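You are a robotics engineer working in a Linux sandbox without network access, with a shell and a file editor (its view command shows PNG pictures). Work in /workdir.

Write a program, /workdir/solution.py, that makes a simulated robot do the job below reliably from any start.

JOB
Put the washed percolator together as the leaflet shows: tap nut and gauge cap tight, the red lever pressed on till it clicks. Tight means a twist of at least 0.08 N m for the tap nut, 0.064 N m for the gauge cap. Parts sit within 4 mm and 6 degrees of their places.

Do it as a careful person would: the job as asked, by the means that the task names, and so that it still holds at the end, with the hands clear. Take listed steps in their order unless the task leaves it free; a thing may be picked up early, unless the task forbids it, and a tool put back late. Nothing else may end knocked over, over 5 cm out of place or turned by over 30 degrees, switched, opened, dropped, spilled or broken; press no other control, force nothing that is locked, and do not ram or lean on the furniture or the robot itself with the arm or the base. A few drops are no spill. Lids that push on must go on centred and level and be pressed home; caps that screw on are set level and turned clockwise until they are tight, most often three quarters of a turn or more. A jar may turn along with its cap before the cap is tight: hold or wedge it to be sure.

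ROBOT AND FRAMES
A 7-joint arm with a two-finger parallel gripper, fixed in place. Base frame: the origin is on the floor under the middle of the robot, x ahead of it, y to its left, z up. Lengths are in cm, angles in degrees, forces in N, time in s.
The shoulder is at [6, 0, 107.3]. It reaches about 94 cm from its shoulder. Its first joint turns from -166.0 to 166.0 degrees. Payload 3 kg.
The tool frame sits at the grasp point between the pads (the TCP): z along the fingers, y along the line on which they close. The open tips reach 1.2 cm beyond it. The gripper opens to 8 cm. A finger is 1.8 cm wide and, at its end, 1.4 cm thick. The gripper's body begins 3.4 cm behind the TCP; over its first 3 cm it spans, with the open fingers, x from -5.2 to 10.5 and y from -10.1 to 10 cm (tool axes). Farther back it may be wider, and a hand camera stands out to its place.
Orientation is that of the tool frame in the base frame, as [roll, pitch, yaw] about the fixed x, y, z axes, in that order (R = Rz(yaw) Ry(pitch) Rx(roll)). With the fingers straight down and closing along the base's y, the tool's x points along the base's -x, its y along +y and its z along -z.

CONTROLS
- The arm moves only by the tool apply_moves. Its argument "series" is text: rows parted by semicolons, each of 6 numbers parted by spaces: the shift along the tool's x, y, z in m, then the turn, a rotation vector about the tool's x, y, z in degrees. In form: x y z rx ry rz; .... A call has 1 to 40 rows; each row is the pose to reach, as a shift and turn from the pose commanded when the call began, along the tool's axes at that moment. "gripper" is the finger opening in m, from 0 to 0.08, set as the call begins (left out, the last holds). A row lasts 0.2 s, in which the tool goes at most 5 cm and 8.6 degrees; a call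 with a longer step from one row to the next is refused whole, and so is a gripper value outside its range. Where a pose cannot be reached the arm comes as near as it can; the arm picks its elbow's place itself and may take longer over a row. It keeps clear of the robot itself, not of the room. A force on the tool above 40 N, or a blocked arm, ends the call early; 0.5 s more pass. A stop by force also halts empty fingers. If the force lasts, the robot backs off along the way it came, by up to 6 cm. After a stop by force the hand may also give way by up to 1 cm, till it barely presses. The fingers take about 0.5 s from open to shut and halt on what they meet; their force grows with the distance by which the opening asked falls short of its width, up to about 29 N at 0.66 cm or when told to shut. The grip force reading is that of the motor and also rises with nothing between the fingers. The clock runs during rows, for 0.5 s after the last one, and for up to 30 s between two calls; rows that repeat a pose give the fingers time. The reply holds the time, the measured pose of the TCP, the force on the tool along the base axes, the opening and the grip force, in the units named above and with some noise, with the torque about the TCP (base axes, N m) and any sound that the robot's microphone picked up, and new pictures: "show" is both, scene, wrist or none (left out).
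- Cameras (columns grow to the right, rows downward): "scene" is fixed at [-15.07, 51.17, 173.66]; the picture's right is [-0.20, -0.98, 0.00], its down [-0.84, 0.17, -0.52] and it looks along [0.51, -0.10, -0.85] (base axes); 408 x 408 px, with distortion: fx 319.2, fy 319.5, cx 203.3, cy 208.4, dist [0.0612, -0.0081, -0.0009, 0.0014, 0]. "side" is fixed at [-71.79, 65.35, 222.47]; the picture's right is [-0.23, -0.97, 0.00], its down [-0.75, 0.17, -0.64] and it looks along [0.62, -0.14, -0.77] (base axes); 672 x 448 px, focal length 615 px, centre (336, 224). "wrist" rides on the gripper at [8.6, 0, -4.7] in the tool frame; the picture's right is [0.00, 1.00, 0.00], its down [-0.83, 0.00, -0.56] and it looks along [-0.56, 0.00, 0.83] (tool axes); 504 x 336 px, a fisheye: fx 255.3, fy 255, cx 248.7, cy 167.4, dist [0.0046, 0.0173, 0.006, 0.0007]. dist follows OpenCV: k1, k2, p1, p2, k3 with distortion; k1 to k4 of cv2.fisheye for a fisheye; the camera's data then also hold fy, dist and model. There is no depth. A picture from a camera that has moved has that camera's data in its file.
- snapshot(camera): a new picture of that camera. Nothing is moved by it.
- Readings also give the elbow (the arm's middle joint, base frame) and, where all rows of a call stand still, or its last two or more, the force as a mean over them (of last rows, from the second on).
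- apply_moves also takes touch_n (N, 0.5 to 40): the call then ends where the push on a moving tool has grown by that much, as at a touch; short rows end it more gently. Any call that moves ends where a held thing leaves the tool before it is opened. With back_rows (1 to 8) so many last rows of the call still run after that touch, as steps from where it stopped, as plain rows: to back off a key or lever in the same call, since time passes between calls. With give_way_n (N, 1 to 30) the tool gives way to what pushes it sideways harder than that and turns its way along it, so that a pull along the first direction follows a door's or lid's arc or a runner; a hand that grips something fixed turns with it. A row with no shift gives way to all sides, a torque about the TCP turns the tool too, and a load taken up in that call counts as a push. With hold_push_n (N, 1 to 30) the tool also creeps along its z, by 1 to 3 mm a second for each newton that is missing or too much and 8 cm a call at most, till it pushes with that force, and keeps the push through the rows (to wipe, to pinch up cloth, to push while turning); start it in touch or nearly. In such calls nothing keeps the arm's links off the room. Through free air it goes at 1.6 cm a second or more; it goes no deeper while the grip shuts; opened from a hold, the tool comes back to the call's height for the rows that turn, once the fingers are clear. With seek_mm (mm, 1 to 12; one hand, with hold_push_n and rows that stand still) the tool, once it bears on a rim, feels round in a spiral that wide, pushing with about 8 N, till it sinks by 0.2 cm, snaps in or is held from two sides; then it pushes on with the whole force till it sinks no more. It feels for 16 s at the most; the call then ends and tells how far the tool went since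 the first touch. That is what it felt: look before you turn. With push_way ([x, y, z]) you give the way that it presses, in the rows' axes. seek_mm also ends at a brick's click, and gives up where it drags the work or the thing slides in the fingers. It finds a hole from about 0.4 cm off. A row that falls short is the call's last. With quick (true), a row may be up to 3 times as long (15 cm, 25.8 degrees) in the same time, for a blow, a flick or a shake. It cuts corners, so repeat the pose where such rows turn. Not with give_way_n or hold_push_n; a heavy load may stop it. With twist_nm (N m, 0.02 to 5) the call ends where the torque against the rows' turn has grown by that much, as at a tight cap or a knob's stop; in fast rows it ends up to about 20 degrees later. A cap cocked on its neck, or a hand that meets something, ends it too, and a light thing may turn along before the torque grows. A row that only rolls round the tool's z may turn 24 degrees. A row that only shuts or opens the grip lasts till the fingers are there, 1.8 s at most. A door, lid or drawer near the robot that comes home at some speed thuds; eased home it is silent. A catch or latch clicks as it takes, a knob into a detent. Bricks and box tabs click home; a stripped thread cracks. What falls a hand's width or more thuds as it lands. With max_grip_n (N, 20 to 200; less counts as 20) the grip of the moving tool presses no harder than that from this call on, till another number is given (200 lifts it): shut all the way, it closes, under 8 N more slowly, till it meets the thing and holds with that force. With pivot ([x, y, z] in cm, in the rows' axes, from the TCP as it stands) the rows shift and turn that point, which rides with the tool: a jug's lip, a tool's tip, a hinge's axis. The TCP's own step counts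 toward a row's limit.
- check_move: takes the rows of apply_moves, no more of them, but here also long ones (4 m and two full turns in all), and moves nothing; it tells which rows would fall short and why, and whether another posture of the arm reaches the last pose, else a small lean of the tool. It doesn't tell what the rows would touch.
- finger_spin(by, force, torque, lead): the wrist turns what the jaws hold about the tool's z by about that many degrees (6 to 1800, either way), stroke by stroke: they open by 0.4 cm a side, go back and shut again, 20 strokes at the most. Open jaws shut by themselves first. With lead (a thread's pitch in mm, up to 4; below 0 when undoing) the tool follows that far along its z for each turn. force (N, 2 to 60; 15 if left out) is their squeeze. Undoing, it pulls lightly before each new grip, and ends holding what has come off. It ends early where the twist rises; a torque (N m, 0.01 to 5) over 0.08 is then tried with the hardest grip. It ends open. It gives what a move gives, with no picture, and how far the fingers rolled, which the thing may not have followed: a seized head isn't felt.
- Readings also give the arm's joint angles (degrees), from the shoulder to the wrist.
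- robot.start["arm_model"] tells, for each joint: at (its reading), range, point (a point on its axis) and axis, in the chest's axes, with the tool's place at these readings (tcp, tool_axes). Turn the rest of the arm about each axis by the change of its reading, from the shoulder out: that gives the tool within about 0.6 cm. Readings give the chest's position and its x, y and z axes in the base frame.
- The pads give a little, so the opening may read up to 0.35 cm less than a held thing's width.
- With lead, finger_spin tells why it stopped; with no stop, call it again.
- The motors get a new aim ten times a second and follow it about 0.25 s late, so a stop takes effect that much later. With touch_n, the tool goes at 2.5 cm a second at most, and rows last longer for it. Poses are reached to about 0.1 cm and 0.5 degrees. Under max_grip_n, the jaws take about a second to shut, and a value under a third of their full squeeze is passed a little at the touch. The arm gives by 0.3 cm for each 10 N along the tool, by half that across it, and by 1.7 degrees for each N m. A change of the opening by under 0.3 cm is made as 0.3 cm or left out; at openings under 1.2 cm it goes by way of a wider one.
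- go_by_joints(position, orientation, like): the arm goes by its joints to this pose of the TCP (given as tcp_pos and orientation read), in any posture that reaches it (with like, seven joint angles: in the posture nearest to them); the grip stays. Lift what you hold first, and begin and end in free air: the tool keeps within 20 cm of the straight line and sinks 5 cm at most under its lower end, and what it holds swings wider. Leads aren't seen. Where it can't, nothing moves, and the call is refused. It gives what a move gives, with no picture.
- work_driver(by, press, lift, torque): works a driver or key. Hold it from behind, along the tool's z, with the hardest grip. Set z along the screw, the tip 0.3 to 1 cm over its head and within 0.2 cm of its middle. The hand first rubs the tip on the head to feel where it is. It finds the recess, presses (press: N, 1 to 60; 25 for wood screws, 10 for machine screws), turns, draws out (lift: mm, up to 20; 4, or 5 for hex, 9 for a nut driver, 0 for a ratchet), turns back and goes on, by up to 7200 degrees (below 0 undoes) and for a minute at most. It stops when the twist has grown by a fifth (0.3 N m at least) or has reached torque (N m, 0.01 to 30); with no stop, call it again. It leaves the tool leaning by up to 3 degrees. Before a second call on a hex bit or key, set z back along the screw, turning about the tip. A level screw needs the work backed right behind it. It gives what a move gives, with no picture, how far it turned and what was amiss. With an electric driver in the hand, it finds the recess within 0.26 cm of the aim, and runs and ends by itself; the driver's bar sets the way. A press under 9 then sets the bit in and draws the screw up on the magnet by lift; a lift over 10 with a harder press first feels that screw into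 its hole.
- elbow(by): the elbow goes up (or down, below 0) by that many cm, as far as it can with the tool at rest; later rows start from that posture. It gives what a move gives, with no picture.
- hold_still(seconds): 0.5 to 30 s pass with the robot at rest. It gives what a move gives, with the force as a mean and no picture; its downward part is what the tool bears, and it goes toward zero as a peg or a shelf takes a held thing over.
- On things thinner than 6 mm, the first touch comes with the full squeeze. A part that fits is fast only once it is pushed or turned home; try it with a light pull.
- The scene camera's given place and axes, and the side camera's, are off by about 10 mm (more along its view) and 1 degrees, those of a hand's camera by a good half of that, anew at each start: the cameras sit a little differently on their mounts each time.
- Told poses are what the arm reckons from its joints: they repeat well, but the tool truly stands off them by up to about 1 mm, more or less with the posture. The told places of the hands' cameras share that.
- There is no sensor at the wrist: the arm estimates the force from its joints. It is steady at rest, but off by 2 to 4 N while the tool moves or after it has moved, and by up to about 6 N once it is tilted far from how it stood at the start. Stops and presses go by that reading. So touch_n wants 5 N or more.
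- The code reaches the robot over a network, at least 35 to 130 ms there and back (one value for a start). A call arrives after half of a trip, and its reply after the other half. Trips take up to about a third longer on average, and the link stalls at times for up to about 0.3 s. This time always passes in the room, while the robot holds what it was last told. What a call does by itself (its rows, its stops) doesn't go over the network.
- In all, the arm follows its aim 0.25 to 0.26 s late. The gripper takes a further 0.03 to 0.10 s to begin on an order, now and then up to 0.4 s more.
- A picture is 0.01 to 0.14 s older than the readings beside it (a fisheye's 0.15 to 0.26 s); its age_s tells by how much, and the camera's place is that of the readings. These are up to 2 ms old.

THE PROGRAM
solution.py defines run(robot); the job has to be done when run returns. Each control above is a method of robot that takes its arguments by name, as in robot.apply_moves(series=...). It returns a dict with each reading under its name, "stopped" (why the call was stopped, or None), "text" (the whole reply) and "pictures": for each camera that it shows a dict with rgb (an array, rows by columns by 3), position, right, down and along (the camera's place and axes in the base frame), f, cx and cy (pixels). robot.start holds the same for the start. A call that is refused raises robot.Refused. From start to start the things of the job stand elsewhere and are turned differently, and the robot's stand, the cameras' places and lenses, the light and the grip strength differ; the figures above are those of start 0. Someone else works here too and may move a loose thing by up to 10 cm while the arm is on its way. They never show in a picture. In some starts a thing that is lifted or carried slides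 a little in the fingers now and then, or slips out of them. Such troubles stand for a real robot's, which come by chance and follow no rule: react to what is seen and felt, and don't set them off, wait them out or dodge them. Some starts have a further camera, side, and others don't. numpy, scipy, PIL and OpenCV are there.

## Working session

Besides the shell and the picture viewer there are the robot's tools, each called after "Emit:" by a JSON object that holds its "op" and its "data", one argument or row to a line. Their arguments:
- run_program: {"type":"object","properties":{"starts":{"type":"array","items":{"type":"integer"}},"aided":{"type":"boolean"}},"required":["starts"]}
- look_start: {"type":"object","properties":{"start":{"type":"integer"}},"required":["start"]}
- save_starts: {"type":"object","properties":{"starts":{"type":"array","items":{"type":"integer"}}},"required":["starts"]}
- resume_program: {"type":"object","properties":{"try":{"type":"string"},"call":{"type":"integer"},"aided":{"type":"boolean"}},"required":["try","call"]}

Start 0 reads:
time: 0.0
tcp_pos: [37.3, 8.22, 113.47]
orientation: [180.0, 0.0, -179.9]
contact_force: [0.0, 0.0, 0.0]
ft_torque: [0.0, 0.0, 0.0]
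grip_width: 7.99
gripper_force: 0.3
joint angles: [16.6, -43.3, -1.5, 148.0, -1.0, 75.3, 15.7]
elbow: [-8.91, -4.71, 136.01]
chest position: [-0.0, -0.02, 107.31]
chest axes: [[1.0, 0.0, 0.0], [0.0, 1.0, 0.0], [0.0, 0.0, 1.0]]
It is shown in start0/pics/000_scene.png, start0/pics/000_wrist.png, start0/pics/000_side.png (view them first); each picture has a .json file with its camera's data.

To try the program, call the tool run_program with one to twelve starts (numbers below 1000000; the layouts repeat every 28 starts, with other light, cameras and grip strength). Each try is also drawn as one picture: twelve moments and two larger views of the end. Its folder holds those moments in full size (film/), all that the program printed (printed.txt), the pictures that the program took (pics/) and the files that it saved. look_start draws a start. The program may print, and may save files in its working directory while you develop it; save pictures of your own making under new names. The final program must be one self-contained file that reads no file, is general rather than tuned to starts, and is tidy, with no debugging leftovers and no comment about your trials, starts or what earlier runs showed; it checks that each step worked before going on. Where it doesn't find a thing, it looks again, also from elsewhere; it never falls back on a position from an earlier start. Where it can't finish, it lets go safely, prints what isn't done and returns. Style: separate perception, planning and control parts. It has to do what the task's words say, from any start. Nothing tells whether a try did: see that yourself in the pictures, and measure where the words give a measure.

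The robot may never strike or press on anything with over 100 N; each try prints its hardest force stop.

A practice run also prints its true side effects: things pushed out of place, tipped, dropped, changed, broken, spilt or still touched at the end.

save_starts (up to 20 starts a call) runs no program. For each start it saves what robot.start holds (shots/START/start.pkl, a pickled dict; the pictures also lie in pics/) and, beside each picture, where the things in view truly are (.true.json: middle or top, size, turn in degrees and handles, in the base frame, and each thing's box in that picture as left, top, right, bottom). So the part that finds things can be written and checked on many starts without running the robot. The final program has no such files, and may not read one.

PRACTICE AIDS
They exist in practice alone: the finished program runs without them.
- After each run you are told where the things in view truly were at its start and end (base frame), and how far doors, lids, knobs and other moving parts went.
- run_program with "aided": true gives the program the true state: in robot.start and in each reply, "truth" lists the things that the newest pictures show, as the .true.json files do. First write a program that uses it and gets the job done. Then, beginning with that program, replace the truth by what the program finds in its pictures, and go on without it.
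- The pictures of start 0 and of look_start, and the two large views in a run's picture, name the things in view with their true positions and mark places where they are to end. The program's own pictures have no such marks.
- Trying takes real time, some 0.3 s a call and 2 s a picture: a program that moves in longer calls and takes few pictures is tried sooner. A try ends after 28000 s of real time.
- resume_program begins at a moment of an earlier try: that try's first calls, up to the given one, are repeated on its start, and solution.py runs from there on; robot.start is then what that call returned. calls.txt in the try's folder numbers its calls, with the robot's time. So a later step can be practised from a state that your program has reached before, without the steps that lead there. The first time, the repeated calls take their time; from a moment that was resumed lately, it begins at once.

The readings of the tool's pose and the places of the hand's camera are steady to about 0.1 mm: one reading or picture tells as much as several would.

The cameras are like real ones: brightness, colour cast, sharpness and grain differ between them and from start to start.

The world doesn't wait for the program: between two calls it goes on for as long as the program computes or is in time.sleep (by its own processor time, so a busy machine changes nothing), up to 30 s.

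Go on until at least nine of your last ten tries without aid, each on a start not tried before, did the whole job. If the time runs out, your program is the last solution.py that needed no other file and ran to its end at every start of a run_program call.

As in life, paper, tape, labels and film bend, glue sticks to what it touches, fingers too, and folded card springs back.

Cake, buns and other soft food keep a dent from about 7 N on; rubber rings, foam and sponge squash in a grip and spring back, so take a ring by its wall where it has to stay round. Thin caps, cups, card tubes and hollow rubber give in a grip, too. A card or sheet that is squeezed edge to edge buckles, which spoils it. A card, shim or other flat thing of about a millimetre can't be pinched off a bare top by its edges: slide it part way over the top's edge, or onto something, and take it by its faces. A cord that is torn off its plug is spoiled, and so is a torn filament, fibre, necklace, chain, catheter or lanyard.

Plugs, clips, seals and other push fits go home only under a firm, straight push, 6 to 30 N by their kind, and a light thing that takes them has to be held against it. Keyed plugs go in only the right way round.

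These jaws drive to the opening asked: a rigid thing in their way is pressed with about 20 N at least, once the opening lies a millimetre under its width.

```bash
cd /workdir; ls -laR . | head -50; cat start0/pics/*.json; nproc; free -g; python3 -V; pip list 2>/dev/null
```

```text
.:
total 16
drwxr-xr-x  4 agent agent 4096 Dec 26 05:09 .
drwxr-xr-x 22 root  root  4096 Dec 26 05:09 ..
drwxr-xr-x  2 agent agent 4096 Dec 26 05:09 pics
drwxr-xr-x  3 agent agent 4096 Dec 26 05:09 start0

./pics:
total 8
drwxr-xr-x 2 agent agent 4096 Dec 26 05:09 .
drwxr-xr-x 4 agent agent 4096 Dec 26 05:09 ..

./start0:
total 12
drwxr-xr-x 3 agent agent 4096 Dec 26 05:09 .
drwxr-xr-x 4 agent agent 4096 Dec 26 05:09 ..
drwxr-xr-x 2 agent agent 4096 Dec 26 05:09 pics

./start0/pics:
total 960
drwxr-xr-x 2 agent agent   4096 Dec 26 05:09 .
drwxr-xr-x 3 agent agent   4096 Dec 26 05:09 ..
-rw-r--r-- 1 agent agent    276 Jan  1  1970 000_scene.json
-rw-r--r-- 1 agent agent 271076 Jan  1  1970 000_scene.png
-rw-r--r-- 1 agent agent    197 Jan  1  1970 000_side.json
-rw-r--r-- 1 agent agent 426947 Jan  1  1970 000_side.png
-rw-r--r-- 1 agent agent    266 Jan  1  1970 000_wrist.json
-rw-r--r-- 1 agent agent 256988 Jan  1  1970 000_wrist.png
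{"position": [-15.07, 51.17, 173.66], "right": [-0.198, -0.9802, 0.0], "down": [-0.8353, 0.1688, -0.5232], "along": [0.5129, -0.1036, -0.8522], "f": 319.2, "cx": 203.3, "cy": 208.4, "fy": 319.5, "dist": [0.0612, -0.0081, -0.0009, 0.0014, 0], "model": "radial", "age_s": 0.115}{"position": [-71.79, 65.35, 222.47], "right": [-0.2266, -0.974, 0.0], "down": [-0.7491, 0.1742, -0.6392], "along": [0.6226, -0.1448, -0.7691], "f": 615.4, "cx": 336.0, "cy": 224.0, "age_s": 0.118}{"position": [28.75, 8.23, 118.27], "right": [0.0003, 1.0, 0.0017], "down": [0.8277, -0.0012, 0.5612], "along": [0.5612, 0.0014, -0.8277], "f": 255.3, "cx": 248.7, "cy": 167.4, "fy": 255.0, "dist": [0.0046, 0.0173, 0.006, 0.0007], "model": "fisheye", "age_s": 0.246}2
               total        used        free      shared  buff/cache   available
Mem:               3           0           3           0           0           3
Swap:              0           0           0
Python 3.13.15
```

View /workdir/start0/pics/000_scene.png

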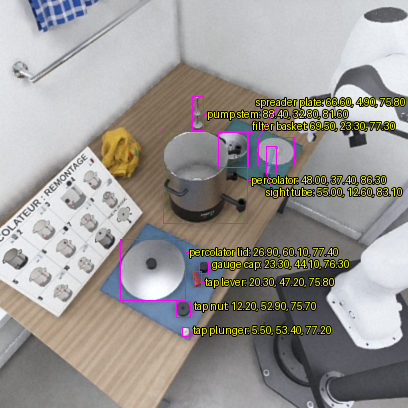

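View /workdir/start0/pics/000_wrist.png

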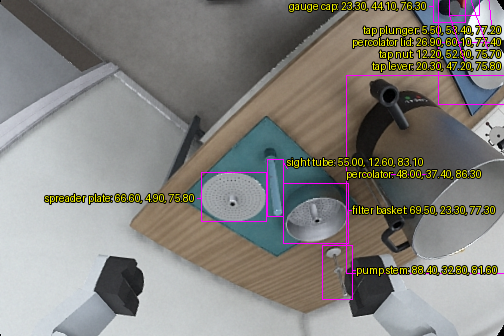

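View /workdir/start0/pics/000_side.png

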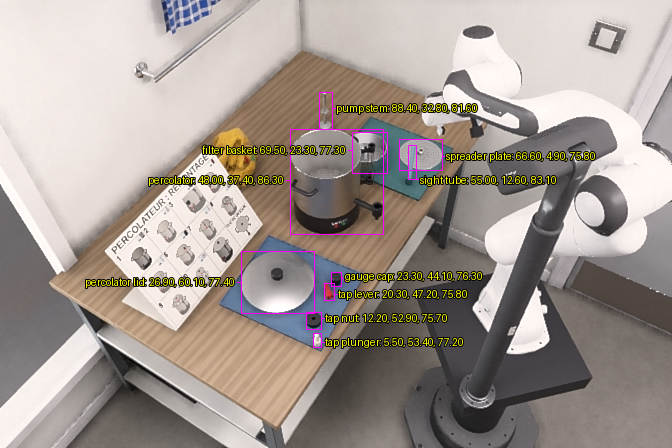

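Emit:
{"op": "save_starts", "data": {
  "starts": [0,1,2,3,4,5,6,7,8,9,10,11,12,13]
}}

```text
shots/0: start.pkl, pics/000_scene.true.json, pics/000_wrist.true.json, pics/000_side.true.json
shots/1: start.pkl, pics/000_scene.true.json, pics/000_wrist.true.json, pics/000_side.true.json
shots/2: start.pkl, pics/000_scene.true.json, pics/000_wrist.true.json, pics/000_side.true.json
shots/3: start.pkl, pics/000_scene.true.json, pics/000_wrist.true.json, pics/000_side.true.json
shots/4: start.pkl, pics/000_scene.true.json, pics/000_wrist.true.json, pics/000_side.true.json
shots/5: start.pkl, pics/000_scene.true.json, pics/000_wrist.true.json, pics/000_side.true.json
shots/6: start.pkl, pics/000_scene.true.json, pics/000_wrist.true.json, pics/000_side.true.json
shots/7: start.pkl, pics/000_scene.true.json, pics/000_wrist.true.json, pics/000_side.true.json
shots/8: start.pkl, pics/000_scene.true.json, pics/000_wrist.true.json, pics/000_side.true.json
shots/9: start.pkl, pics/000_scene.true.json, pics/000_wrist.true.json, pics/000_side.true.json
shots/10: start.pkl, pics/000_scene.true.json, pics/000_wrist.true.json, pics/000_side.true.json
shots/11: start.pkl, pics/000_scene.true.json, pics/000_wrist.true.json, pics/000_side.true.json
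shots/12: start.pkl, pics/000_scene.true.json, pics/000_wrist.true.json, pics/000_side.true.json
shots/13: start.pkl, pics/000_scene.true.json, pics/000_wrist.true.json, pics/000_side.true.json
```

Emit:
{"op": "look_start", "data": {
  "start": 1
}}

```text
time: 0.0
tcp_pos: [13.99, 38.01, 108.65]
orientation: [-179.9, 0.1, 180.0]
contact_force: [0.0, 0.0, 0.0]
ft_torque: [0.0, 0.0, 0.0]
grip_width: 8.0
gripper_force: 0.0
joint angles: [77.8, -28.9, 0.3, 145.1, 0.1, 63.8, 78.0]
elbow: [4.29, -7.81, 138.99]
chest position: [-0.0, -0.01, 107.31]
chest axes: [[1.0, 0.0, 0.0], [0.0, 1.0, 0.0], [0.0, 0.0, 1.0]]
pictures: runs/002_start1/pics/000_scene.png, runs/002_start1/pics/000_wrist.png, runs/002_start1/pics/000_side.png
```

Emit:
{"op": "save_starts", "data": {
  "starts": [14,15,16,17,18,19,20,21,22,23,24,25,26,27]
}}

```text
shots/14: start.pkl, pics/000_scene.true.json, pics/000_wrist.true.json, pics/000_side.true.json
shots/15: start.pkl, pics/000_scene.true.json, pics/000_wrist.true.json, pics/000_side.true.json
shots/16: start.pkl, pics/000_scene.true.json, pics/000_wrist.true.json, pics/000_side.true.json
shots/17: start.pkl, pics/000_scene.true.json, pics/000_wrist.true.json, pics/000_side.true.json
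shots/18: start.pkl, pics/000_scene.true.json, pics/000_wrist.true.json, pics/000_side.true.json
shots/19: start.pkl, pics/000_scene.true.json, pics/000_wrist.true.json, pics/000_side.true.json
shots/20: start.pkl, pics/000_scene.true.json, pics/000_wrist.true.json, pics/000_side.true.json
shots/21: start.pkl, pics/000_scene.true.json, pics/000_wrist.true.json, pics/000_side.true.json
shots/22: start.pkl, pics/000_scene.true.json, pics/000_wrist.true.json, pics/000_side.true.json
shots/23: start.pkl, pics/000_scene.true.json, pics/000_wrist.true.json, pics/000_side.true.json
shots/24: start.pkl, pics/000_scene.true.json, pics/000_wrist.true.json, pics/000_side.true.json
shots/25: start.pkl, pics/000_scene.true.json, pics/000_wrist.true.json, pics/000_side.true.json
shots/26: start.pkl, pics/000_scene.true.json, pics/000_wrist.true.json, pics/000_side.true.json
shots/27: start.pkl, pics/000_scene.true.json, pics/000_wrist.true.json, pics/000_side.true.json
```

```bash
cd /workdir; ls -R shots/0; for f in shots/0/pics/*.true.json; do echo $f; cat $f; echo; done; python3 -c "
import pickle
s=pickle.load(open('shots/0/start.pkl','rb'))
for k,v in s.items():
    if k!='pictures': print(k,v)
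for k,v in s['pictures'].items():
    print(k,{a:b for a,b in v.items() if a!='rgb'}, v['rgb'].shape)
"; python3 -c "
import numpy,scipy,cv2,PIL;print(numpy.__version__,scipy.__version__,cv2.__version__,PIL.__version__)"; python3 -c "import matplotlib"; python3 -c "import torch"; which gcc g++
```

```text
shots/0:
pics
start.pkl

shots/0/pics:
000_scene.json
000_scene.png
000_scene.true.json
000_side.json
000_side.png
000_side.true.json
000_wrist.json
000_wrist.png
000_wrist.true.json
shots/0/pics/000_scene.true.json
{"time_s": 0.0, "things": [{"name": "percolator", "centre": [48.0, 37.4, 86.3], "size": [28.0, 29.5, 24.6], "yaw": -45.0, "tilt": 0, "foot_top_z": [74.0, 98.6], "box": [163, 131, 247, 223]}, {"name": "tap plunger", "centre": [5.5, 53.4, 77.2], "size": [2.0, 2.0, 4.9], "yaw": -120.0, "tilt": 0, "foot_top_z": [74.8, 79.7], "box": [182, 327, 189, 336]}, {"name": "sight tube", "centre": [55.0, 12.6, 83.1], "size": [1.2, 1.2, 16.6], "yaw": -44.0, "tilt": 0, "foot_top_z": [74.8, 91.4], "box": [266, 146, 276, 173]}, {"name": "pump stem", "centre": [88.4, 32.8, 81.6], "size": [4.4, 4.4, 15.2], "yaw": 115.0, "tilt": 0, "foot_top_z": [74.0, 89.2], "box": [192, 96, 203, 130]}, {"name": "filter basket", "centre": [69.5, 23.3, 77.3], "size": [14.0, 14.0, 5.0], "yaw": -44.0, "tilt": 0, "foot_top_z": [74.8, 79.8], "box": [218, 132, 248, 167]}, {"name": "spreader plate", "centre": [66.6, 4.9, 75.8], "size": [14.4, 14.4, 2.0], "yaw": -44.0, "tilt": 0, "foot_top_z": [74.8, 76.8], "box": [258, 137, 294, 165]}, {"name": "percolator lid", "centre": [26.9, 60.1, 77.4], "size": [20.6, 20.6, 5.3], "yaw": -40.0, "tilt": 0, "foot_top_z": [74.8, 80.1], "box": [120, 239, 185, 300]}, {"name": "tap nut", "centre": [12.2, 52.9, 75.7], "size": [4.2, 4.2, 1.8], "yaw": -81.0, "tilt": 0, "foot_top_z":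 [74.8, 76.6], "box": [176, 301, 190, 317]}, {"name": "tap lever", "centre": [20.3, 47.2, 75.8], "size": [2.1, 2.1, 4.6], "yaw": 4.0, "tilt": 91, "foot_top_z": [74.7, 76.9], "box": [193, 271, 201, 287]}, {"name": "gauge cap", "centre": [23.3, 44.1, 76.3], "size": [3.0, 3.0, 3.1], "yaw": -27.0, "tilt": 0, "foot_top_z": [74.8, 77.9], "box": [199, 261, 208, 273]}]}
shots/0/pics/000_side.true.json
{"time_s": 0.0, "things": [{"name": "percolator", "centre": [48.0, 37.4, 86.3], "size": [28.0, 29.5, 24.6], "yaw": -45.0, "tilt": 0, "foot_top_z": [74.0, 98.6], "box": [290, 129, 383, 234]}, {"name": "tap plunger", "centre": [5.5, 53.4, 77.2], "size": [2.0, 2.0, 4.9], "yaw": -120.0, "tilt": 0, "foot_top_z": [74.8, 79.7], "box": [313, 333, 321, 347]}, {"name": "sight tube", "centre": [55.0, 12.6, 83.1], "size": [1.2, 1.2, 16.6], "yaw": -44.0, "tilt": 0, "foot_top_z": [74.8, 91.4], "box": [408, 145, 416, 179]}, {"name": "pump stem", "centre": [88.4, 32.8, 81.6], "size": [4.4, 4.4, 15.2], "yaw": 115.0, "tilt": 0, "foot_top_z": [74.0, 89.2], "box": [319, 92, 332, 129]}, {"name": "filter basket", "centre": [69.5, 23.3, 77.3], "size": [14.0, 14.0, 5.0], "yaw": -44.0, "tilt": 0, "foot_top_z": [74.8, 79.8], "box": [352, 132, 387, 173]}, {"name": "spreader plate", "centre": [66.6, 4.9, 75.8], "size": [14.4, 14.4, 2.0], "yaw": -44.0, "tilt": 0, "foot_top_z": [74.8, 76.8], "box": [399, 139, 442, 170]}, {"name": "percolator lid", "centre": [26.9, 60.1, 77.4], "size": [20.6, 20.6, 5.3], "yaw": -40.0, "tilt": 0, "foot_top_z": [74.8, 80.1], "box": [241, 251, 314, 313]}, {"name": "tap nut", "centre": [12.2, 52.9, 75.7], "size": [4.2, 4.2, 1.8], "yaw": -81.0, "tilt": 0, "foot_top_z": [74.8, 76.6], "box": [306, 312, 321, 329]}, {"name": "tap lever", "centre": [20.3, 47.2, 75.8], "size": [2.1, 2.1, 4.6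], "yaw": 4.0, "tilt": 91, "foot_top_z": [74.7, 76.9], "box": [324, 283, 334, 300]}, {"name": "gauge cap", "centre": [23.3, 44.1, 76.3], "size": [3.0, 3.0, 3.1], "yaw": -27.0, "tilt": 0, "foot_top_z": [74.8, 77.9], "box": [331, 272, 341, 286]}]}
shots/0/pics/000_wrist.true.json
{"time_s": 0.0, "things": [{"name": "percolator", "centre": [48.0, 37.4, 86.3], "size": [28.0, 29.5, 24.6], "yaw": -45.0, "tilt": 0, "foot_top_z": [74.0, 98.6], "box": [346, 75, 514, 273]}, {"name": "tap plunger", "centre": [5.5, 53.4, 77.2], "size": [2.0, 2.0, 4.9], "yaw": -120.0, "tilt": 0, "foot_top_z": [74.8, 79.7], "box": [482, -81, 500, -61]}, {"name": "sight tube", "centre": [55.0, 12.6, 83.1], "size": [1.2, 1.2, 16.6], "yaw": -44.0, "tilt": 0, "foot_top_z": [74.8, 91.4], "box": [267, 159, 283, 216]}, {"name": "pump stem", "centre": [88.4, 32.8, 81.6], "size": [4.4, 4.4, 15.2], "yaw": 115.0, "tilt": 0, "foot_top_z": [74.0, 89.2], "box": [322, 245, 352, 299]}, {"name": "filter basket", "centre": [69.5, 23.3, 77.3], "size": [14.0, 14.0, 5.0], "yaw": -44.0, "tilt": 0, "foot_top_z": [74.8, 79.8], "box": [283, 183, 348, 243]}, {"name": "spreader plate", "centre": [66.6, 4.9, 75.8], "size": [14.4, 14.4, 2.0], "yaw": -44.0, "tilt": 0, "foot_top_z": [74.8, 76.8], "box": [201, 172, 266, 221]}, {"name": "percolator lid", "centre": [26.9, 60.1, 77.4], "size": [20.6, 20.6, 5.3], "yaw": -40.0, "tilt": 0, "foot_top_z": [74.8, 80.1], "box": [438, -34, 543, 104]}, {"name": "tap nut", "centre": [12.2, 52.9, 75.7], "size": [4.2, 4.2, 1.8], "yaw": -81.0, "tilt": 0, "foot_top_z": [74.8, 76.6], "box": [466, -61, 509, -14]}, {"name": "tap lever", "centre": [20.3, 47.2, 75.8], "size": [2.1, 2.1, 4.6], "yaw": 4.0, "tilt": 91, "foot_top_z": [74.7, 76.9], "box": [449, -24, 479, 15]}, {"name": "gauge cap", "centre":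 [23.3, 44.1, 76.3], "size": [3.0, 3.0, 3.1], "yaw": -27.0, "tilt": 0, "foot_top_z": [74.8, 77.9], "box": [433, -7, 465, 22]}]}
stopped None
text time: 0.0
tcp_pos: [37.3, 8.22, 113.47]
orientation: [180.0, 0.0, -179.9]
contact_force: [0.0, 0.0, 0.0]
ft_torque: [0.0, 0.0, 0.0]
grip_width: 7.99
gripper_force: 0.3
joint angles: [16.6, -43.3, -1.5, 148.0, -1.0, 75.3, 15.7]
elbow: [-8.91, -4.71, 136.01]
chest position: [-0.0, -0.02, 107.31]
chest axes: [[1.0, 0.0, 0.0], [0.0, 1.0, 0.0], [0.0, 0.0, 1.0]]
time 0.0
tcp_pos [37.3, 8.22, 113.47]
orientation [180.0, 0.0, -179.9]
contact_force [0.0, 0.0, 0.0]
ft_torque [0.0, 0.0, 0.0]
grip_width 7.99
gripper_force 0.3
joint angles [16.6, -43.3, -1.5, 148.0, -1.0, 75.3, 15.7]
elbow [-8.91, -4.71, 136.01]
chest position [-0.0, -0.02, 107.31]
chest axes [[1.0, 0.0, 0.0], [0.0, 1.0, 0.0], [0.0, 0.0, 1.0]]
arm_model {'at': [16.57, -43.28, -1.49, 147.98, -1.04, 75.32, 15.7], 'range': [[-164.0, 164.0], [-99.0, 99.0], [-164.0, 164.0], [6.0, 174.0], [-164.0, 164.0], [-33.0, 179.0], [-209.0, 119.0]], 'point': [[6.0, 0.0, 0.0], [6.0, 0.0, 0.0], [-14.76, -6.18, 23.0], [-8.95, -4.67, 28.66], [28.85, 5.83, 26.89], [28.85, 5.83, 26.89], [37.32, 8.22, 16.19]], 'axis': [[0.0, 0.0, 1.0], [-0.2853, 0.9585, 0.0], [-0.6571, -0.1956, 0.728], [-0.267, 0.9635, 0.0179], [0.9309, 0.2626, -0.2539], [-0.2715, 0.9625, 0.0003], [-0.0005, 0.0001, -1.0]], 'slides': [False, False, False, False, False, False, False], 'tcp': [37.31, 8.23, 6.19], 'tool_axes': [[-1.0, -0.001, 0.0005], [-0.001, 1.0, 0.0001], [-0.0005, 0.0001, -1.0]]}
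scene {'position': array([-15.07,  51.17, 173.66]), 'right': array([-0.198 , -0.9802,  0.    ]), 'down': array([-0.8353,  0.1688, -0.5232]), 'along': array([ 0.5129, -0.1036, -0.8522]), 'f': 319.2, 'cx': 203.3, 'cy': 208.4, 'fy': 319.5, 'dist': array([ 0.0612, -0.0081, -0.0009,  0.0014,  0.    ]), 'model': 'radial', 'age_s': 0.115} (408, 408, 3)
wrist {'position': array([ 28.75,   8.23, 118.27]), 'right': array([3.0e-04, 1.0e+00, 1.7e-03]), 'down': array([ 0.8277, -0.0012,  0.5612]), 'along': array([ 0.5612,  0.0014, -0.8277]), 'f': 255.3, 'cx': 248.7, 'cy': 167.4, 'fy': 255.0, 'dist': array([0.0046, 0.0173, 0.006 , 0.0007]), 'model': 'fisheye', 'age_s': 0.246} (336, 504, 3)
side {'position': array([-71.79,  65.35, 222.47]), 'right': array([-0.2266, -0.974 ,  0.    ]), 'down': array([-0.7491,  0.1742, -0.6392]), 'along': array([ 0.6226, -0.1448, -0.7691]), 'f': 615.4, 'cx': 336.0, 'cy': 224.0, 'age_s': 0.118} (448, 672, 3)
2.3.5 1.16.1 4.12.0 12.3.0Traceback (most recent call last):
  File "<string>", line 1, in <module>
    import matplotlib
ModuleNotFoundError: No module named 'matplotlib'
Traceback (most recent call last):
  File "<string>", line 1, in <module>
    import torch
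ModuleNotFoundError: No module named 'torch'
which: no gcc in (/usr/local/sbin:/usr/local/bin:/usr/sbin:/usr/bin:/sbin:/bin)
which: no g++ in (/usr/local/sbin:/usr/local/bin:/usr/sbin:/usr/bin:/sbin:/bin)
```

```bash
cd /workdir; mkdir -p dev view; cat > dev/truth.py <<'E'
import json,glob,pickle
def truth(s):
    d={}
    for f in glob.glob(f'/workdir/shots/{s}/pics/*.true.json'):
        for t in json.load(open(f))['things']:
            d[t['name']]=t
    return d
def start(s): return pickle.load(open(f'/workdir/shots/{s}/start.pkl','rb'))
if __name__=='__main__':
    for s in range(28):
        d=truth(s); st=start(s)
        print(s,st['tcp_pos'],st['orientation'],list(st['pictures']), st['chest position'], st['pictures']['scene']['position'])
        for n in sorted(d):
            t=d[n]; print('   ',n.ljust(16),t['centre'],t['size'],t['yaw'],t['tilt'],t['foot_top_z'])
E
python3 dev/truth.py | head -170
```

```text
0 [37.3, 8.22, 113.47] [180.0, 0.0, -179.9] ['scene', 'wrist', 'side'] [-0.0, -0.02, 107.31] [-15.07  51.17 173.66]
    filter basket    [69.5, 23.3, 77.3] [14.0, 14.0, 5.0] -44.0 0 [74.8, 79.8]
    gauge cap        [23.3, 44.1, 76.3] [3.0, 3.0, 3.1] -27.0 0 [74.8, 77.9]
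    percolator       [48.0, 37.4, 86.3] [28.0, 29.5, 24.6] -45.0 0 [74.0, 98.6]
    percolator lid   [26.9, 60.1, 77.4] [20.6, 20.6, 5.3] -40.0 0 [74.8, 80.1]
    pump stem        [88.4, 32.8, 81.6] [4.4, 4.4, 15.2] 115.0 0 [74.0, 89.2]
    sight tube       [55.0, 12.6, 83.1] [1.2, 1.2, 16.6] -44.0 0 [74.8, 91.4]
    spreader plate   [66.6, 4.9, 75.8] [14.4, 14.4, 2.0] -44.0 0 [74.8, 76.8]
    tap lever        [20.3, 47.2, 75.8] [2.1, 2.1, 4.6] 4.0 91 [74.7, 76.9]
    tap nut          [12.2, 52.9, 75.7] [4.2, 4.2, 1.8] -81.0 0 [74.8, 76.6]
    tap plunger      [5.5, 53.4, 77.2] [2.0, 2.0, 4.9] -120.0 0 [74.8, 79.7]
1 [13.99, 38.01, 108.65] [-179.9, 0.1, 180.0] ['scene', 'wrist', 'side'] [-0.0, -0.01, 107.31] [-68.82  67.13 232.42]
    blue parts tray  [24.1, 56.7, 74.5] [27.0, 32.0, 1.1] -40.0 0 [74.0, 75.1]
    filter basket    [68.7, 24.4, 77.3] [14.0, 14.0, 5.0] -43.0 0 [74.8, 79.8]
    gauge cap        [25.2, 42.8, 76.3] [3.0, 3.0, 3.1] 89.0 0 [74.8, 77.9]
    percolator       [48.0, 37.4, 86.3] [28.0, 29.5, 24.6] -45.0 0 [74.0, 98.6]
    percolator lid   [27.1, 60.4, 77.4] [20.6, 20.6, 5.3] -40.0 0 [74.8, 80.1]
    pump stem        [85.6, 34.4, 81.6] [4.4, 4.4, 15.2] -139.0 0 [74.0, 89.2]
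    sight tube       [54.4, 13.4, 83.1] [1.2, 1.2, 16.6] -43.0 0 [74.8, 91.4]
    spreader plate   [66.1, 5.9, 75.8] [14.4, 14.4, 2.0] -43.0 0 [74.8, 76.8]
    tap lever        [19.4, 46.0, 77.1] [2.1, 2.1, 4.6] -40.0 0 [74.8, 79.4]
    tap nut          [14.1, 50.4, 75.7] [4.2, 4.2, 1.8] -40.0 0 [74.8, 76.6]
    tap plunger      [9.5, 50.1, 77.2] [2.0, 2.0, 4.9] -18.0 0 [74.8, 79.7]
2 [43.62, 5.75, 105.51] [-179.9, 0.1, -179.9] ['scene', 'wrist', 'side'] [0.01, -0.01, 107.31] [-29.98  52.74 165.65]
    filter basket    [75.6, 25.9, 77.3] [14.0, 14.0, 5.0] -41.0 0 [74.8, 79.8]
    gauge cap        [29.3, 45.3, 76.3] [3.0, 3.0, 3.1] -94.0 0 [74.8, 77.9]
    percolator       [49.6, 39.4, 86.3] [28.0, 29.5, 24.6] -44.0 0 [74.0, 98.6]
    percolator lid   [32.7, 64.6, 77.4] [20.6, 20.6, 5.3] -45.0 0 [74.8, 80.1]
    pump stem        [87.5, 19.8, 82.4] [4.4, 4.4, 15.2] -68.0 0 [74.8, 90.0]
    sight tube       [61.7, 14.3, 83.1] [1.2, 1.2, 16.6] -41.0 0 [74.8, 91.4]
    spreader plate   [73.7, 7.3, 75.8] [14.4, 14.4, 2.0] -41.0 0 [74.8, 76.8]
    tap lever        [13.2, 59.7, 75.8] [2.1, 2.1, 4.6] 94.0 91 [74.7, 76.9]
    tap nut          [18.8, 55.9, 75.7] [4.2, 4.2, 1.8] -45.0 0 [74.8, 76.6]
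    tap plunger      [14.3, 51.5, 76.4] [2.0, 2.0, 4.9] 42.0 0 [74.0, 78.9]
3 [32.41, -19.61, 107.05] [180.0, 0.0, -180.0] ['scene', 'wrist', 'side'] [-0.0, -0.0, 107.3] [  8.33  64.29 167.11]
    filter basket    [63.5, -24.1, 77.3] [14.0, 14.0, 5.0] -80.0 0 [74.8, 79.8]
    gauge cap        [41.2, 24.7, 76.3] [3.0, 3.0, 3.1] -171.0 0 [74.8, 77.9]
    percolator       [52.4, 2.1, 86.3] [28.0, 29.5, 24.6] -90.0 0 [74.0, 98.6]
    percolator lid   [58.0, 36.4, 77.5] [20.6, 20.6, 5.3] 84.0 0 [74.8, 80.2]
    pump stem        [67.9, -39.4, 82.4] [4.4, 4.4, 15.2] 97.0 0 [74.8, 90.0]
    sight tube       [45.4, -24.2, 83.1] [1.2, 1.2, 16.6] -80.0 0 [74.8, 91.4]
    spreader plate   [50.2, -37.3, 75.8] [14.4, 14.4, 2.0] -80.0 0 [74.8, 76.8]
    tap lever        [35.5, 44.9, 74.9] [2.1, 2.1, 4.6] -179.0 100 [73.5, 76.3]
    tap nut          [42.2, 33.7, 75.7] [4.2, 4.2, 1.8] -75.0 0 [74.8, 76.6]
    tap plunger      [36.7, 38.5, 76.4] [2.0, 2.0, 4.9] -156.0 0 [74.0, 78.9]
    teal parts tray  [56.7, -30.9, 75.9] [27.0, 32.0, 3.8] -80.0 0 [74.0, 77.8]
4 [16.12, 36.83, 108.73] [180.0, 0.0, -179.9] ['scene', 'wrist', 'side'] [-0.01, -0.0, 107.3] [ 34.99 -36.62 167.42]
    blue parts tray  [22.3, 61.2, 74.5] [27.0, 32.0, 1.1] -45.0 0 [74.0, 75.1]
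    filter basket    [68.9, 28.1, 77.3] [14.0, 14.0, 5.0] -35.0 0 [74.8, 79.8]
    gauge cap        [19.1, 49.2, 76.3] [3.0, 3.0, 3.1] 128.0 0 [74.8, 77.9]
    percolator       [44.5, 41.0, 86.3] [28.0, 29.5, 24.6] -45.0 0 [74.0, 98.6]
    percolator lid   [25.7, 64.6, 77.4] [20.6, 20.6, 5.3] -45.0 0 [74.8, 80.1]
    pump stem        [79.6, 22.6, 82.4] [4.4, 4.4, 15.2] 67.0 0 [74.8, 90.0]
    sight tube       [56.3, 15.2, 83.1] [1.2, 1.2, 16.6] -35.0 0 [74.8, 91.4]
    spreader plate   [69.0, 9.4, 75.8] [14.4, 14.4, 2.0] -35.0 0 [74.8, 76.8]
    tap lever        [3.7, 63.7, 75.7] [2.1, 2.1, 4.6] 135.0 73 [73.9, 77.4]
    tap nut          [8.9, 58.1, 75.7] [4.2, 4.2, 1.8] -42.0 0 [74.8, 76.6]
    tap plunger      [11.3, 48.0, 76.5] [2.0, 2.0, 4.9] 149.0 0 [74.0, 78.9]
5 [6.72, 41.77, 104.53] [-179.9, 0.0, -180.0] ['scene', 'wrist', 'side'] [0.0, 0.0, 107.31] [-73.46  28.82 157.18]
    blue parts tray  [25.8, 57.6, 74.5] [27.0, 32.0, 1.1] -45.0 0 [74.0, 75.1]
    filter basket    [69.9, 24.6, 77.3] [14.0, 14.0, 5.0] -45.0 0 [74.8, 79.8]
    gauge cap        [26.4, 41.9, 76.3] [3.0, 3.0, 3.1] -64.0 0 [74.8, 77.9]
    percolator       [47.2, 36.4, 86.3] [28.0, 29.5, 24.6] -45.0 0 [74.0, 98.6]
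    percolator lid   [29.2, 61.0, 77.4] [20.6, 20.6, 5.3] -45.0 0 [74.8, 80.1]
    pump stem        [86.4, 32.1, 81.6] [4.4, 4.4, 15.2] -42.0 0 [74.0, 89.2]
    sight tube       [55.2, 14.1, 83.1] [1.2, 1.2, 16.6] -45.0 0 [74.8, 91.4]
    spreader plate   [66.6, 6.2, 75.8] [14.4, 14.4, 2.0] -45.0 0 [74.8, 76.8]
    tap lever        [8.1, 58.3, 76.1] [2.1, 2.1, 4.6] -45.0 83 [74.6, 77.6]
    tap nut          [15.3, 52.3, 75.7] [4.2, 4.2, 1.8] -45.0 0 [74.8, 76.6]
    tap plunger      [5.0, 54.1, 76.4] [2.0, 2.0, 4.9] -35.0 0 [74.0, 78.9]
6 [31.34, 46.42, 110.19] [-180.0, 0.0, 180.0] ['scene', 'wrist', 'side'] [0.01, 0.01, 107.3] [-39.02  57.66 160.58]
    blue parts tray  [17.5, 58.8, 74.5] [27.0, 32.0, 1.1] -37.0 0 [74.0, 75.1]
    filter basket    [62.8, 24.6, 77.3] [14.0, 14.0, 5.0] -45.0 0 [74.8, 79.8]
    gauge cap        [13.0, 36.5, 75.5] [3.0, 3.0, 3.1] 138.0 90 [73.7, 77.3]
    percolator       [40.7, 37.3, 86.3] [28.0, 29.5, 24.6] -43.0 0 [74.0, 98.6]
    percolator lid   [20.4, 62.6, 77.4] [20.6, 20.6, 5.3] -37.0 0 [74.8, 80.1]
    pump stem        [68.4, 37.7, 81.6] [4.4, 4.4, 15.2] -116.0 0 [74.0, 89.2]
    sight tube       [48.1, 14.1, 83.1] [1.2, 1.2, 16.6] -45.0 0 [74.8, 91.4]
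    spreader plate   [59.5, 6.2, 75.8] [14.4, 14.4, 2.0] -45.0 0 [74.8, 76.8]
    tap lever        [13.3, 45.5, 75.8] [2.1, 2.1, 4.6] 106.0 91 [74.7, 76.9]
    tap nut          [5.9, 50.6, 75.7] [4.2, 4.2, 1.8] -108.0 0 [74.8, 76.6]
    tap plunger      [2.7, 56.0, 77.2] [2.0, 2.0, 4.9] -37.0 0 [74.8, 79.7]
7 [50.44, 19.04, 109.47] [180.0, 0.0, 180.0] ['scene', 'wrist', 'side'] [0.0, 0.0, 107.3] [-31.88  41.18 163.57]
    filter basket    [68.4, 21.9, 77.3] [14.0, 14.0, 5.0] -45.0 0 [74.8, 79.8]
    gauge cap        [15.7, 42.3, 76.3] [3.0, 3.0, 3.1] -55.0 0 [74.8, 77.9]
    percolator       [44.5, 33.9, 86.3] [28.0, 29.5, 24.6] -45.0 0 [74.0, 98.6]
    percolator lid   [22.1, 60.4, 77.4] [20.6, 20.6, 5.3] 41.0 0 [74.8, 80.1]
    pump stem        [79.2, 10.0, 82.4] [4.4, 4.4, 15.2] 71.0 0 [74.8, 90.0]
    sight tube       [53.8, 11.4, 83.1] [1.2, 1.2, 16.6] -45.0 0 [74.8, 91.4]
    spreader plate   [65.3, 3.5, 75.8] [14.4, 14.4, 2.0] -45.0 0 [74.8, 76.8]
    tap lever        [11.1, 46.8, 75.7] [2.1, 2.1, 4.6] 1.0 100 [74.3, 77.1]
    tap nut          [8.1, 53.3, 75.7] [4.2, 4.2, 1.8] -55.0 0 [74.8, 76.6]
    tap plunger      [5.1, 47.2, 76.4] [2.0, 2.0, 4.9] 10.0 0 [74.0, 78.9]
    teal parts tray  [66.9, 12.5, 75.9] [27.0, 32.0, 3.8] -45.0 0 [74.0, 77.8]
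8 [48.19, -6.32, 109.82] [180.0, 0.0, -180.0] ['scene', 'wrist', 'side'] [0.0, 0.01, 107.29] [-20.25  35.37 174.06]
    filter basket    [74.0, 19.1, 77.3] [14.0, 14.0, 5.0] -47.0 0 [74.8, 79.8]
    gauge cap        [24.9, 40.7, 76.3] [3.0, 3.0, 3.1] -53.0 0 [74.8, 77.9]
    percolator       [48.7, 31.2, 86.3] [28.0, 29.5, 24.6] -44.0 0 [74.0, 98.6]
    percolator lid   [32.0, 58.0, 77.4] [20.6, 20.6, 5.3] -53.0 0 [74.8, 80.1]
    pump stem        [89.9, 24.4, 81.6] [4.4, 4.4, 15.2] 8.0 0 [74.0, 89.2]
    sight tube       [59.0, 9.1, 83.1] [1.2, 1.2, 16.6] -47.0 0 [74.8, 91.4]
    spreader plate   [70.2, 0.8, 75.8] [14.4, 14.4, 2.0] -47.0 0 [74.8, 76.8]
    tap lever        [12.4, 54.4, 75.7] [2.1, 2.1, 4.6] -9.0 100 [74.3, 77.1]
    tap nut          [15.7, 49.2, 75.7] [4.2, 4.2, 1.8] 11.0 0 [74.8, 76.6]
    tap plunger      [15.1, 58.5, 77.2] [2.0, 2.0, 4.9] 74.0 0 [74.8, 79.7]
9 [39.71, -12.82, 103.88] [-180.0, -0.1, -179.9] ['scene', 'wrist', 'side'] [-0.0, 0.01, 107.3] [-11.5  143.09 183.65]
    filter basket    [77.4, -18.0, 77.3] [14.0, 14.0, 5.0] -92.0 0 [74.8, 79.8]
    gauge cap        [59.4, 26.1, 76.3] [3.0, 3.0, 3.1] 26.0 0 [74.8, 77.9]
    percolator       [70.4, 7.5, 86.3] [28.0, 29.5, 24.6] -90.0 0 [74.0, 98.6]
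    percolator lid   [75.2, 39.3, 77.5] [20.6, 20.6, 5.3] 83.0 0 [74.8, 80.1]
    pump stem        [77.0, -33.7, 82.4] [4.4, 4.4, 15.2] 18.0 0 [74.8, 90.0]
    sight tube       [59.7, -14.5, 83.1] [1.2, 1.2, 16.6] -92.0 0 [74.8, 91.4]
    spreader plate   [61.8, -28.2, 75.8] [14.4, 14.4, 2.0] -92.0 0 [74.8, 76.8]
    tap lever        [50.3, 25.4, 74.9] [2.1, 2.1, 4.6] 176.0 100 [73.5, 76.3]
    tap nut          [57.8, 41.2, 75.7] [4.2, 4.2, 1.8] -90.0 0 [74.8, 76.6]
    tap plunger      [52.0, 33.9, 76.4] [2.0, 2.0, 4.9] -37.0 0 [74.0, 78.9]
    teal parts tray  [69.4, -23.3, 75.9] [27.0, 32.0, 3.8] -92.0 0 [74.0, 77.8]
10 [42.49, 21.64, 106.89] [180.0, 0.0, 180.0] ['scene', 'wrist', 'side'] [0.02, -0.0, 107.3] [-38.85  68.64 148.86]
    filter basket    [75.8, 36.5, 77.3] [14.0, 14.0, 5.0] -38.0 0 [74.8, 79.8]
    gauge cap        [28.8, 54.3, 76.3] [3.0, 3.0, 3.1] -44.0 0 [74.8, 77.9]
    percolator       [51.6, 48.0, 86.3] [28.0, 29.5, 24.6] -45.0 0 [74.0, 98.6]
    percolator lid   [33.0, 72.5, 77.4] [20.6, 20.6, 5.3] -44.0 0 [74.8, 80.1]
    pump stem        [90.7, 29.1, 82.4] [4.4, 4.4, 15.2] -123.0 0 [74.8, 90.0]
    sight tube       [62.5, 24.2, 83.1] [1.2, 1.2, 16.6] -38.0 0 [74.8, 91.4]
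    spreader plate   [74.9, 17.8, 75.8] [14.4, 14.4, 2.0] -38.0 0 [74.8, 76.8]
    tap lever        [23.9, 61.9, 75.8] [2.1, 2.1, 4.6] 174.0 91 [74.7, 76.9]
    tap nut          [14.2, 67.7, 75.7] [4.2, 4.2, 1.8] -3.0 0 [74.8, 76.6]
    tap plunger      [25.2, 48.0, 76.4] [2.0, 2.0, 4.9] 159.0 0 [74.0, 78.9]
11 [3.45, 47.62, 111.51] [-180.0, 0.0, -179.9] ['scene', 'wrist', 'side'] [-0.01, -0.01, 107.31] [ 54.64 -28.79 167.87]
    blue parts tray  [23.4, 58.2, 74.5] [27.0, 32.0, 1.1] -52.0 0 [74.0, 75.1]
    filter basket    [71.3, 22.8, 77.3] [14.0, 14.0, 5.0] -45.0 0 [74.8, 79.8]
    gauge cap        [18.1, 43.7, 76.3] [3.0, 3.0, 3.1] 117.0 0 [74.8, 77.9]
    percolator       [47.4, 36.5, 86.3] [28.0, 29.5, 24.6] -45.0 0 [74.0, 98.6]
    percolator lid   [27.2, 61.2, 77.4] [20.6, 20.6, 5.3] -52.0 0 [74.8, 80.1]
    pump stem        [81.2, 43.8, 81.6] [4.4, 4.4, 15.2] 53.0 0 [74.0, 89.2]
    sight tube       [56.5, 12.4, 83.1] [1.2, 1.2, 16.6] -45.0 0 [74.8, 91.4]
    spreader plate   [67.9, 4.4, 75.8] [14.4, 14.4, 2.0] -45.0 0 [74.8, 76.8]
    tap lever        [10.0, 60.7, 75.8] [2.1, 2.1, 4.6] 19.0 91 [74.7, 76.9]
    tap nut          [12.4, 54.2, 75.7] [4.2, 4.2, 1.8] -52.0 0 [74.8, 76.6]
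    tap plunger      [6.0, 57.4, 77.2] [2.0, 2.0, 4.9] 83.0 0 [74.8, 79.7]
12 [43.86, 20.65, 109.24] [-180.0, 0.0, 180.0] ['scene', 'wrist', 'side'] [-0.01, 0.0, 107.3] [-24.46  50.87 174.18]
    filter basket    [72.0, 23.6, 77.3] [14.0, 14.0, 5.0] -35.0 0 [74.8, 79.8]
    gauge cap        [23.7, 45.6, 76.3] [3.0, 3.0, 3.1] -36.0 0 [74.8, 77.9]
    percolator       [48.0, 37.4, 86.3] [28.0, 29.5, 24.6] -45.0 0 [74.0, 98.6]
    percolator lid   [25.4, 64.3, 77.4] [20.6, 20.6, 5.3] -36.0 0 [74.8, 80.1]
    pump stem        [82.2, 19.9, 82.4] [4.4, 4.4, 15.2] 55.0 0 [74.8, 90.0]
    sight tube       [59.4, 10.6, 83.1] [1.2, 1.2, 16.6] -35.0 0 [74.8, 91.4]
    spreader plate   [72.1, 4.9, 75.8] [14.4, 14.4, 2.0] -35.0 0 [74.8, 76.8]
    tap lever        [11.7, 56.8, 75.8] [2.1, 2.1, 4.6] -98.0 91 [74.7, 76.9]
    tap nut          [14.1, 51.8, 75.7] [4.2, 4.2, 1.8] 53.0 0 [74.8, 76.6]
    tap plunger      [4.9, 56.9, 77.3] [2.0, 2.0, 4.9] -178.0 1 [74.8, 79.7]
13 [28.03, 46.39, 104.11] [180.0, 0.0, -180.0] ['scene', 'wrist', 'side'] [0.02, 0.01, 107.31] [ 55.45 -25.86 173.65]
    blue parts tray  [29.0, 62.8, 74.5] [27.0, 32.0, 1.1] -44.0 0 [74.0, 75.1]
    filter basket    [74.4, 27.4, 77.3] [14.0, 14.0, 5.0] -49.0 0 [74.8, 79.8]
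    gauge cap        [28.1, 48.0, 76.3] [3.0, 3.0, 3.1] -44.0 0 [74.8, 77.9]
    percolator       [50.2, 40.7, 86.3] [28.0, 29.5, 24.6] -44.0 0 [74.0, 98.6]
    percolator lid   [32.4, 66.2, 77.4] [20.6, 20.6, 5.3] -44.0 0 [74.8, 80.1]
    pump stem        [88.0, 18.6, 82.4] [4.4, 4.4, 15.2] 80.0 0 [74.8, 90.0]
    sight tube       [59.0, 17.9, 83.1] [1.2, 1.2, 16.6] -49.0 0 [74.8, 91.4]
    spreader plate   [70.0, 9.3, 75.8] [14.4, 14.4, 2.0] -49.0 0 [74.8, 76.8]
    tap lever        [16.9, 50.0, 75.7] [2.1, 2.1, 4.6] -134.0 73 [73.9, 77.4]
    tap nut          [18.5, 57.3, 75.7] [4.2, 4.2, 1.8] -44.0 0 [74.8, 76.6]
    tap plunger      [12.3, 63.0, 77.3] [2.0, 2.0, 4.9] 98.0 1 [74.8, 79.7]
14 [38.49, -17.68, 109.45] [180.0, 0.0, 180.0] ['scene', 'wrist', 'side'] [-0.01, -0.01, 107.31] [ 15.89  42.06 174.73]
    filter basket    [69.9, -29.3, 77.3] [14.0, 14.0, 5.0] -87.0 0 [74.8, 79.8]
    gauge cap        [47.9, 18.1, 76.3] [3.0, 3.0, 3.1] 157.0 0 [74.8, 77.9]
    percolator       [59.9, -2.4, 86.3] [28.0, 29.5, 24.6] -90.0 0 [74.0, 98.6]
    percolator lid   [63.1, 30.5, 77.4] [20.6, 20.6, 5.3] -84.0 0 [74.8, 80.1]
    pump stem        [72.0, -44.0, 82.4] [4.4, 4.4, 15.2] 98.0 0 [74.8, 90.0]
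    sight tube       [52.0, -27.2, 83.1] [1.2, 1.2, 16.6] -87.0 0 [74.8, 91.4]Traceback (most recent call last):
  File "/workdir/dev/truth.py", line 12, in <module>
    print(s,st['tcp_pos'],st['orientation'],list(st['pictures']), st['chest position'], st['pictures']['scene']['position'])
    ~~~~~^^^^^^^^^^^^^^^^^^^^^^^^^^^^^^^^^^^^^^^^^^^^^^^^^^^^^^^^^^^^^^^^^^^^^^^^^^^^^^^^^^^^^^^^^^^^^^^^^^^^^^^^^^^^^^^^^^^
BrokenPipeError: [Errno 32] Broken pipe
```

```bash
cd /workdir; python3 -c "
from PIL import Image
for k in range(2):
    W=Image.new('RGB',(408*4,408*4))
    for i in range(14):
        W.paste(Image.open(f'shots/{k*14+i}/pics/000_scene.png'),(408*(i%4),408*(i//4)))
    W.save(f'view/scenes{k}.png')
"
```

```text
(no output)
```

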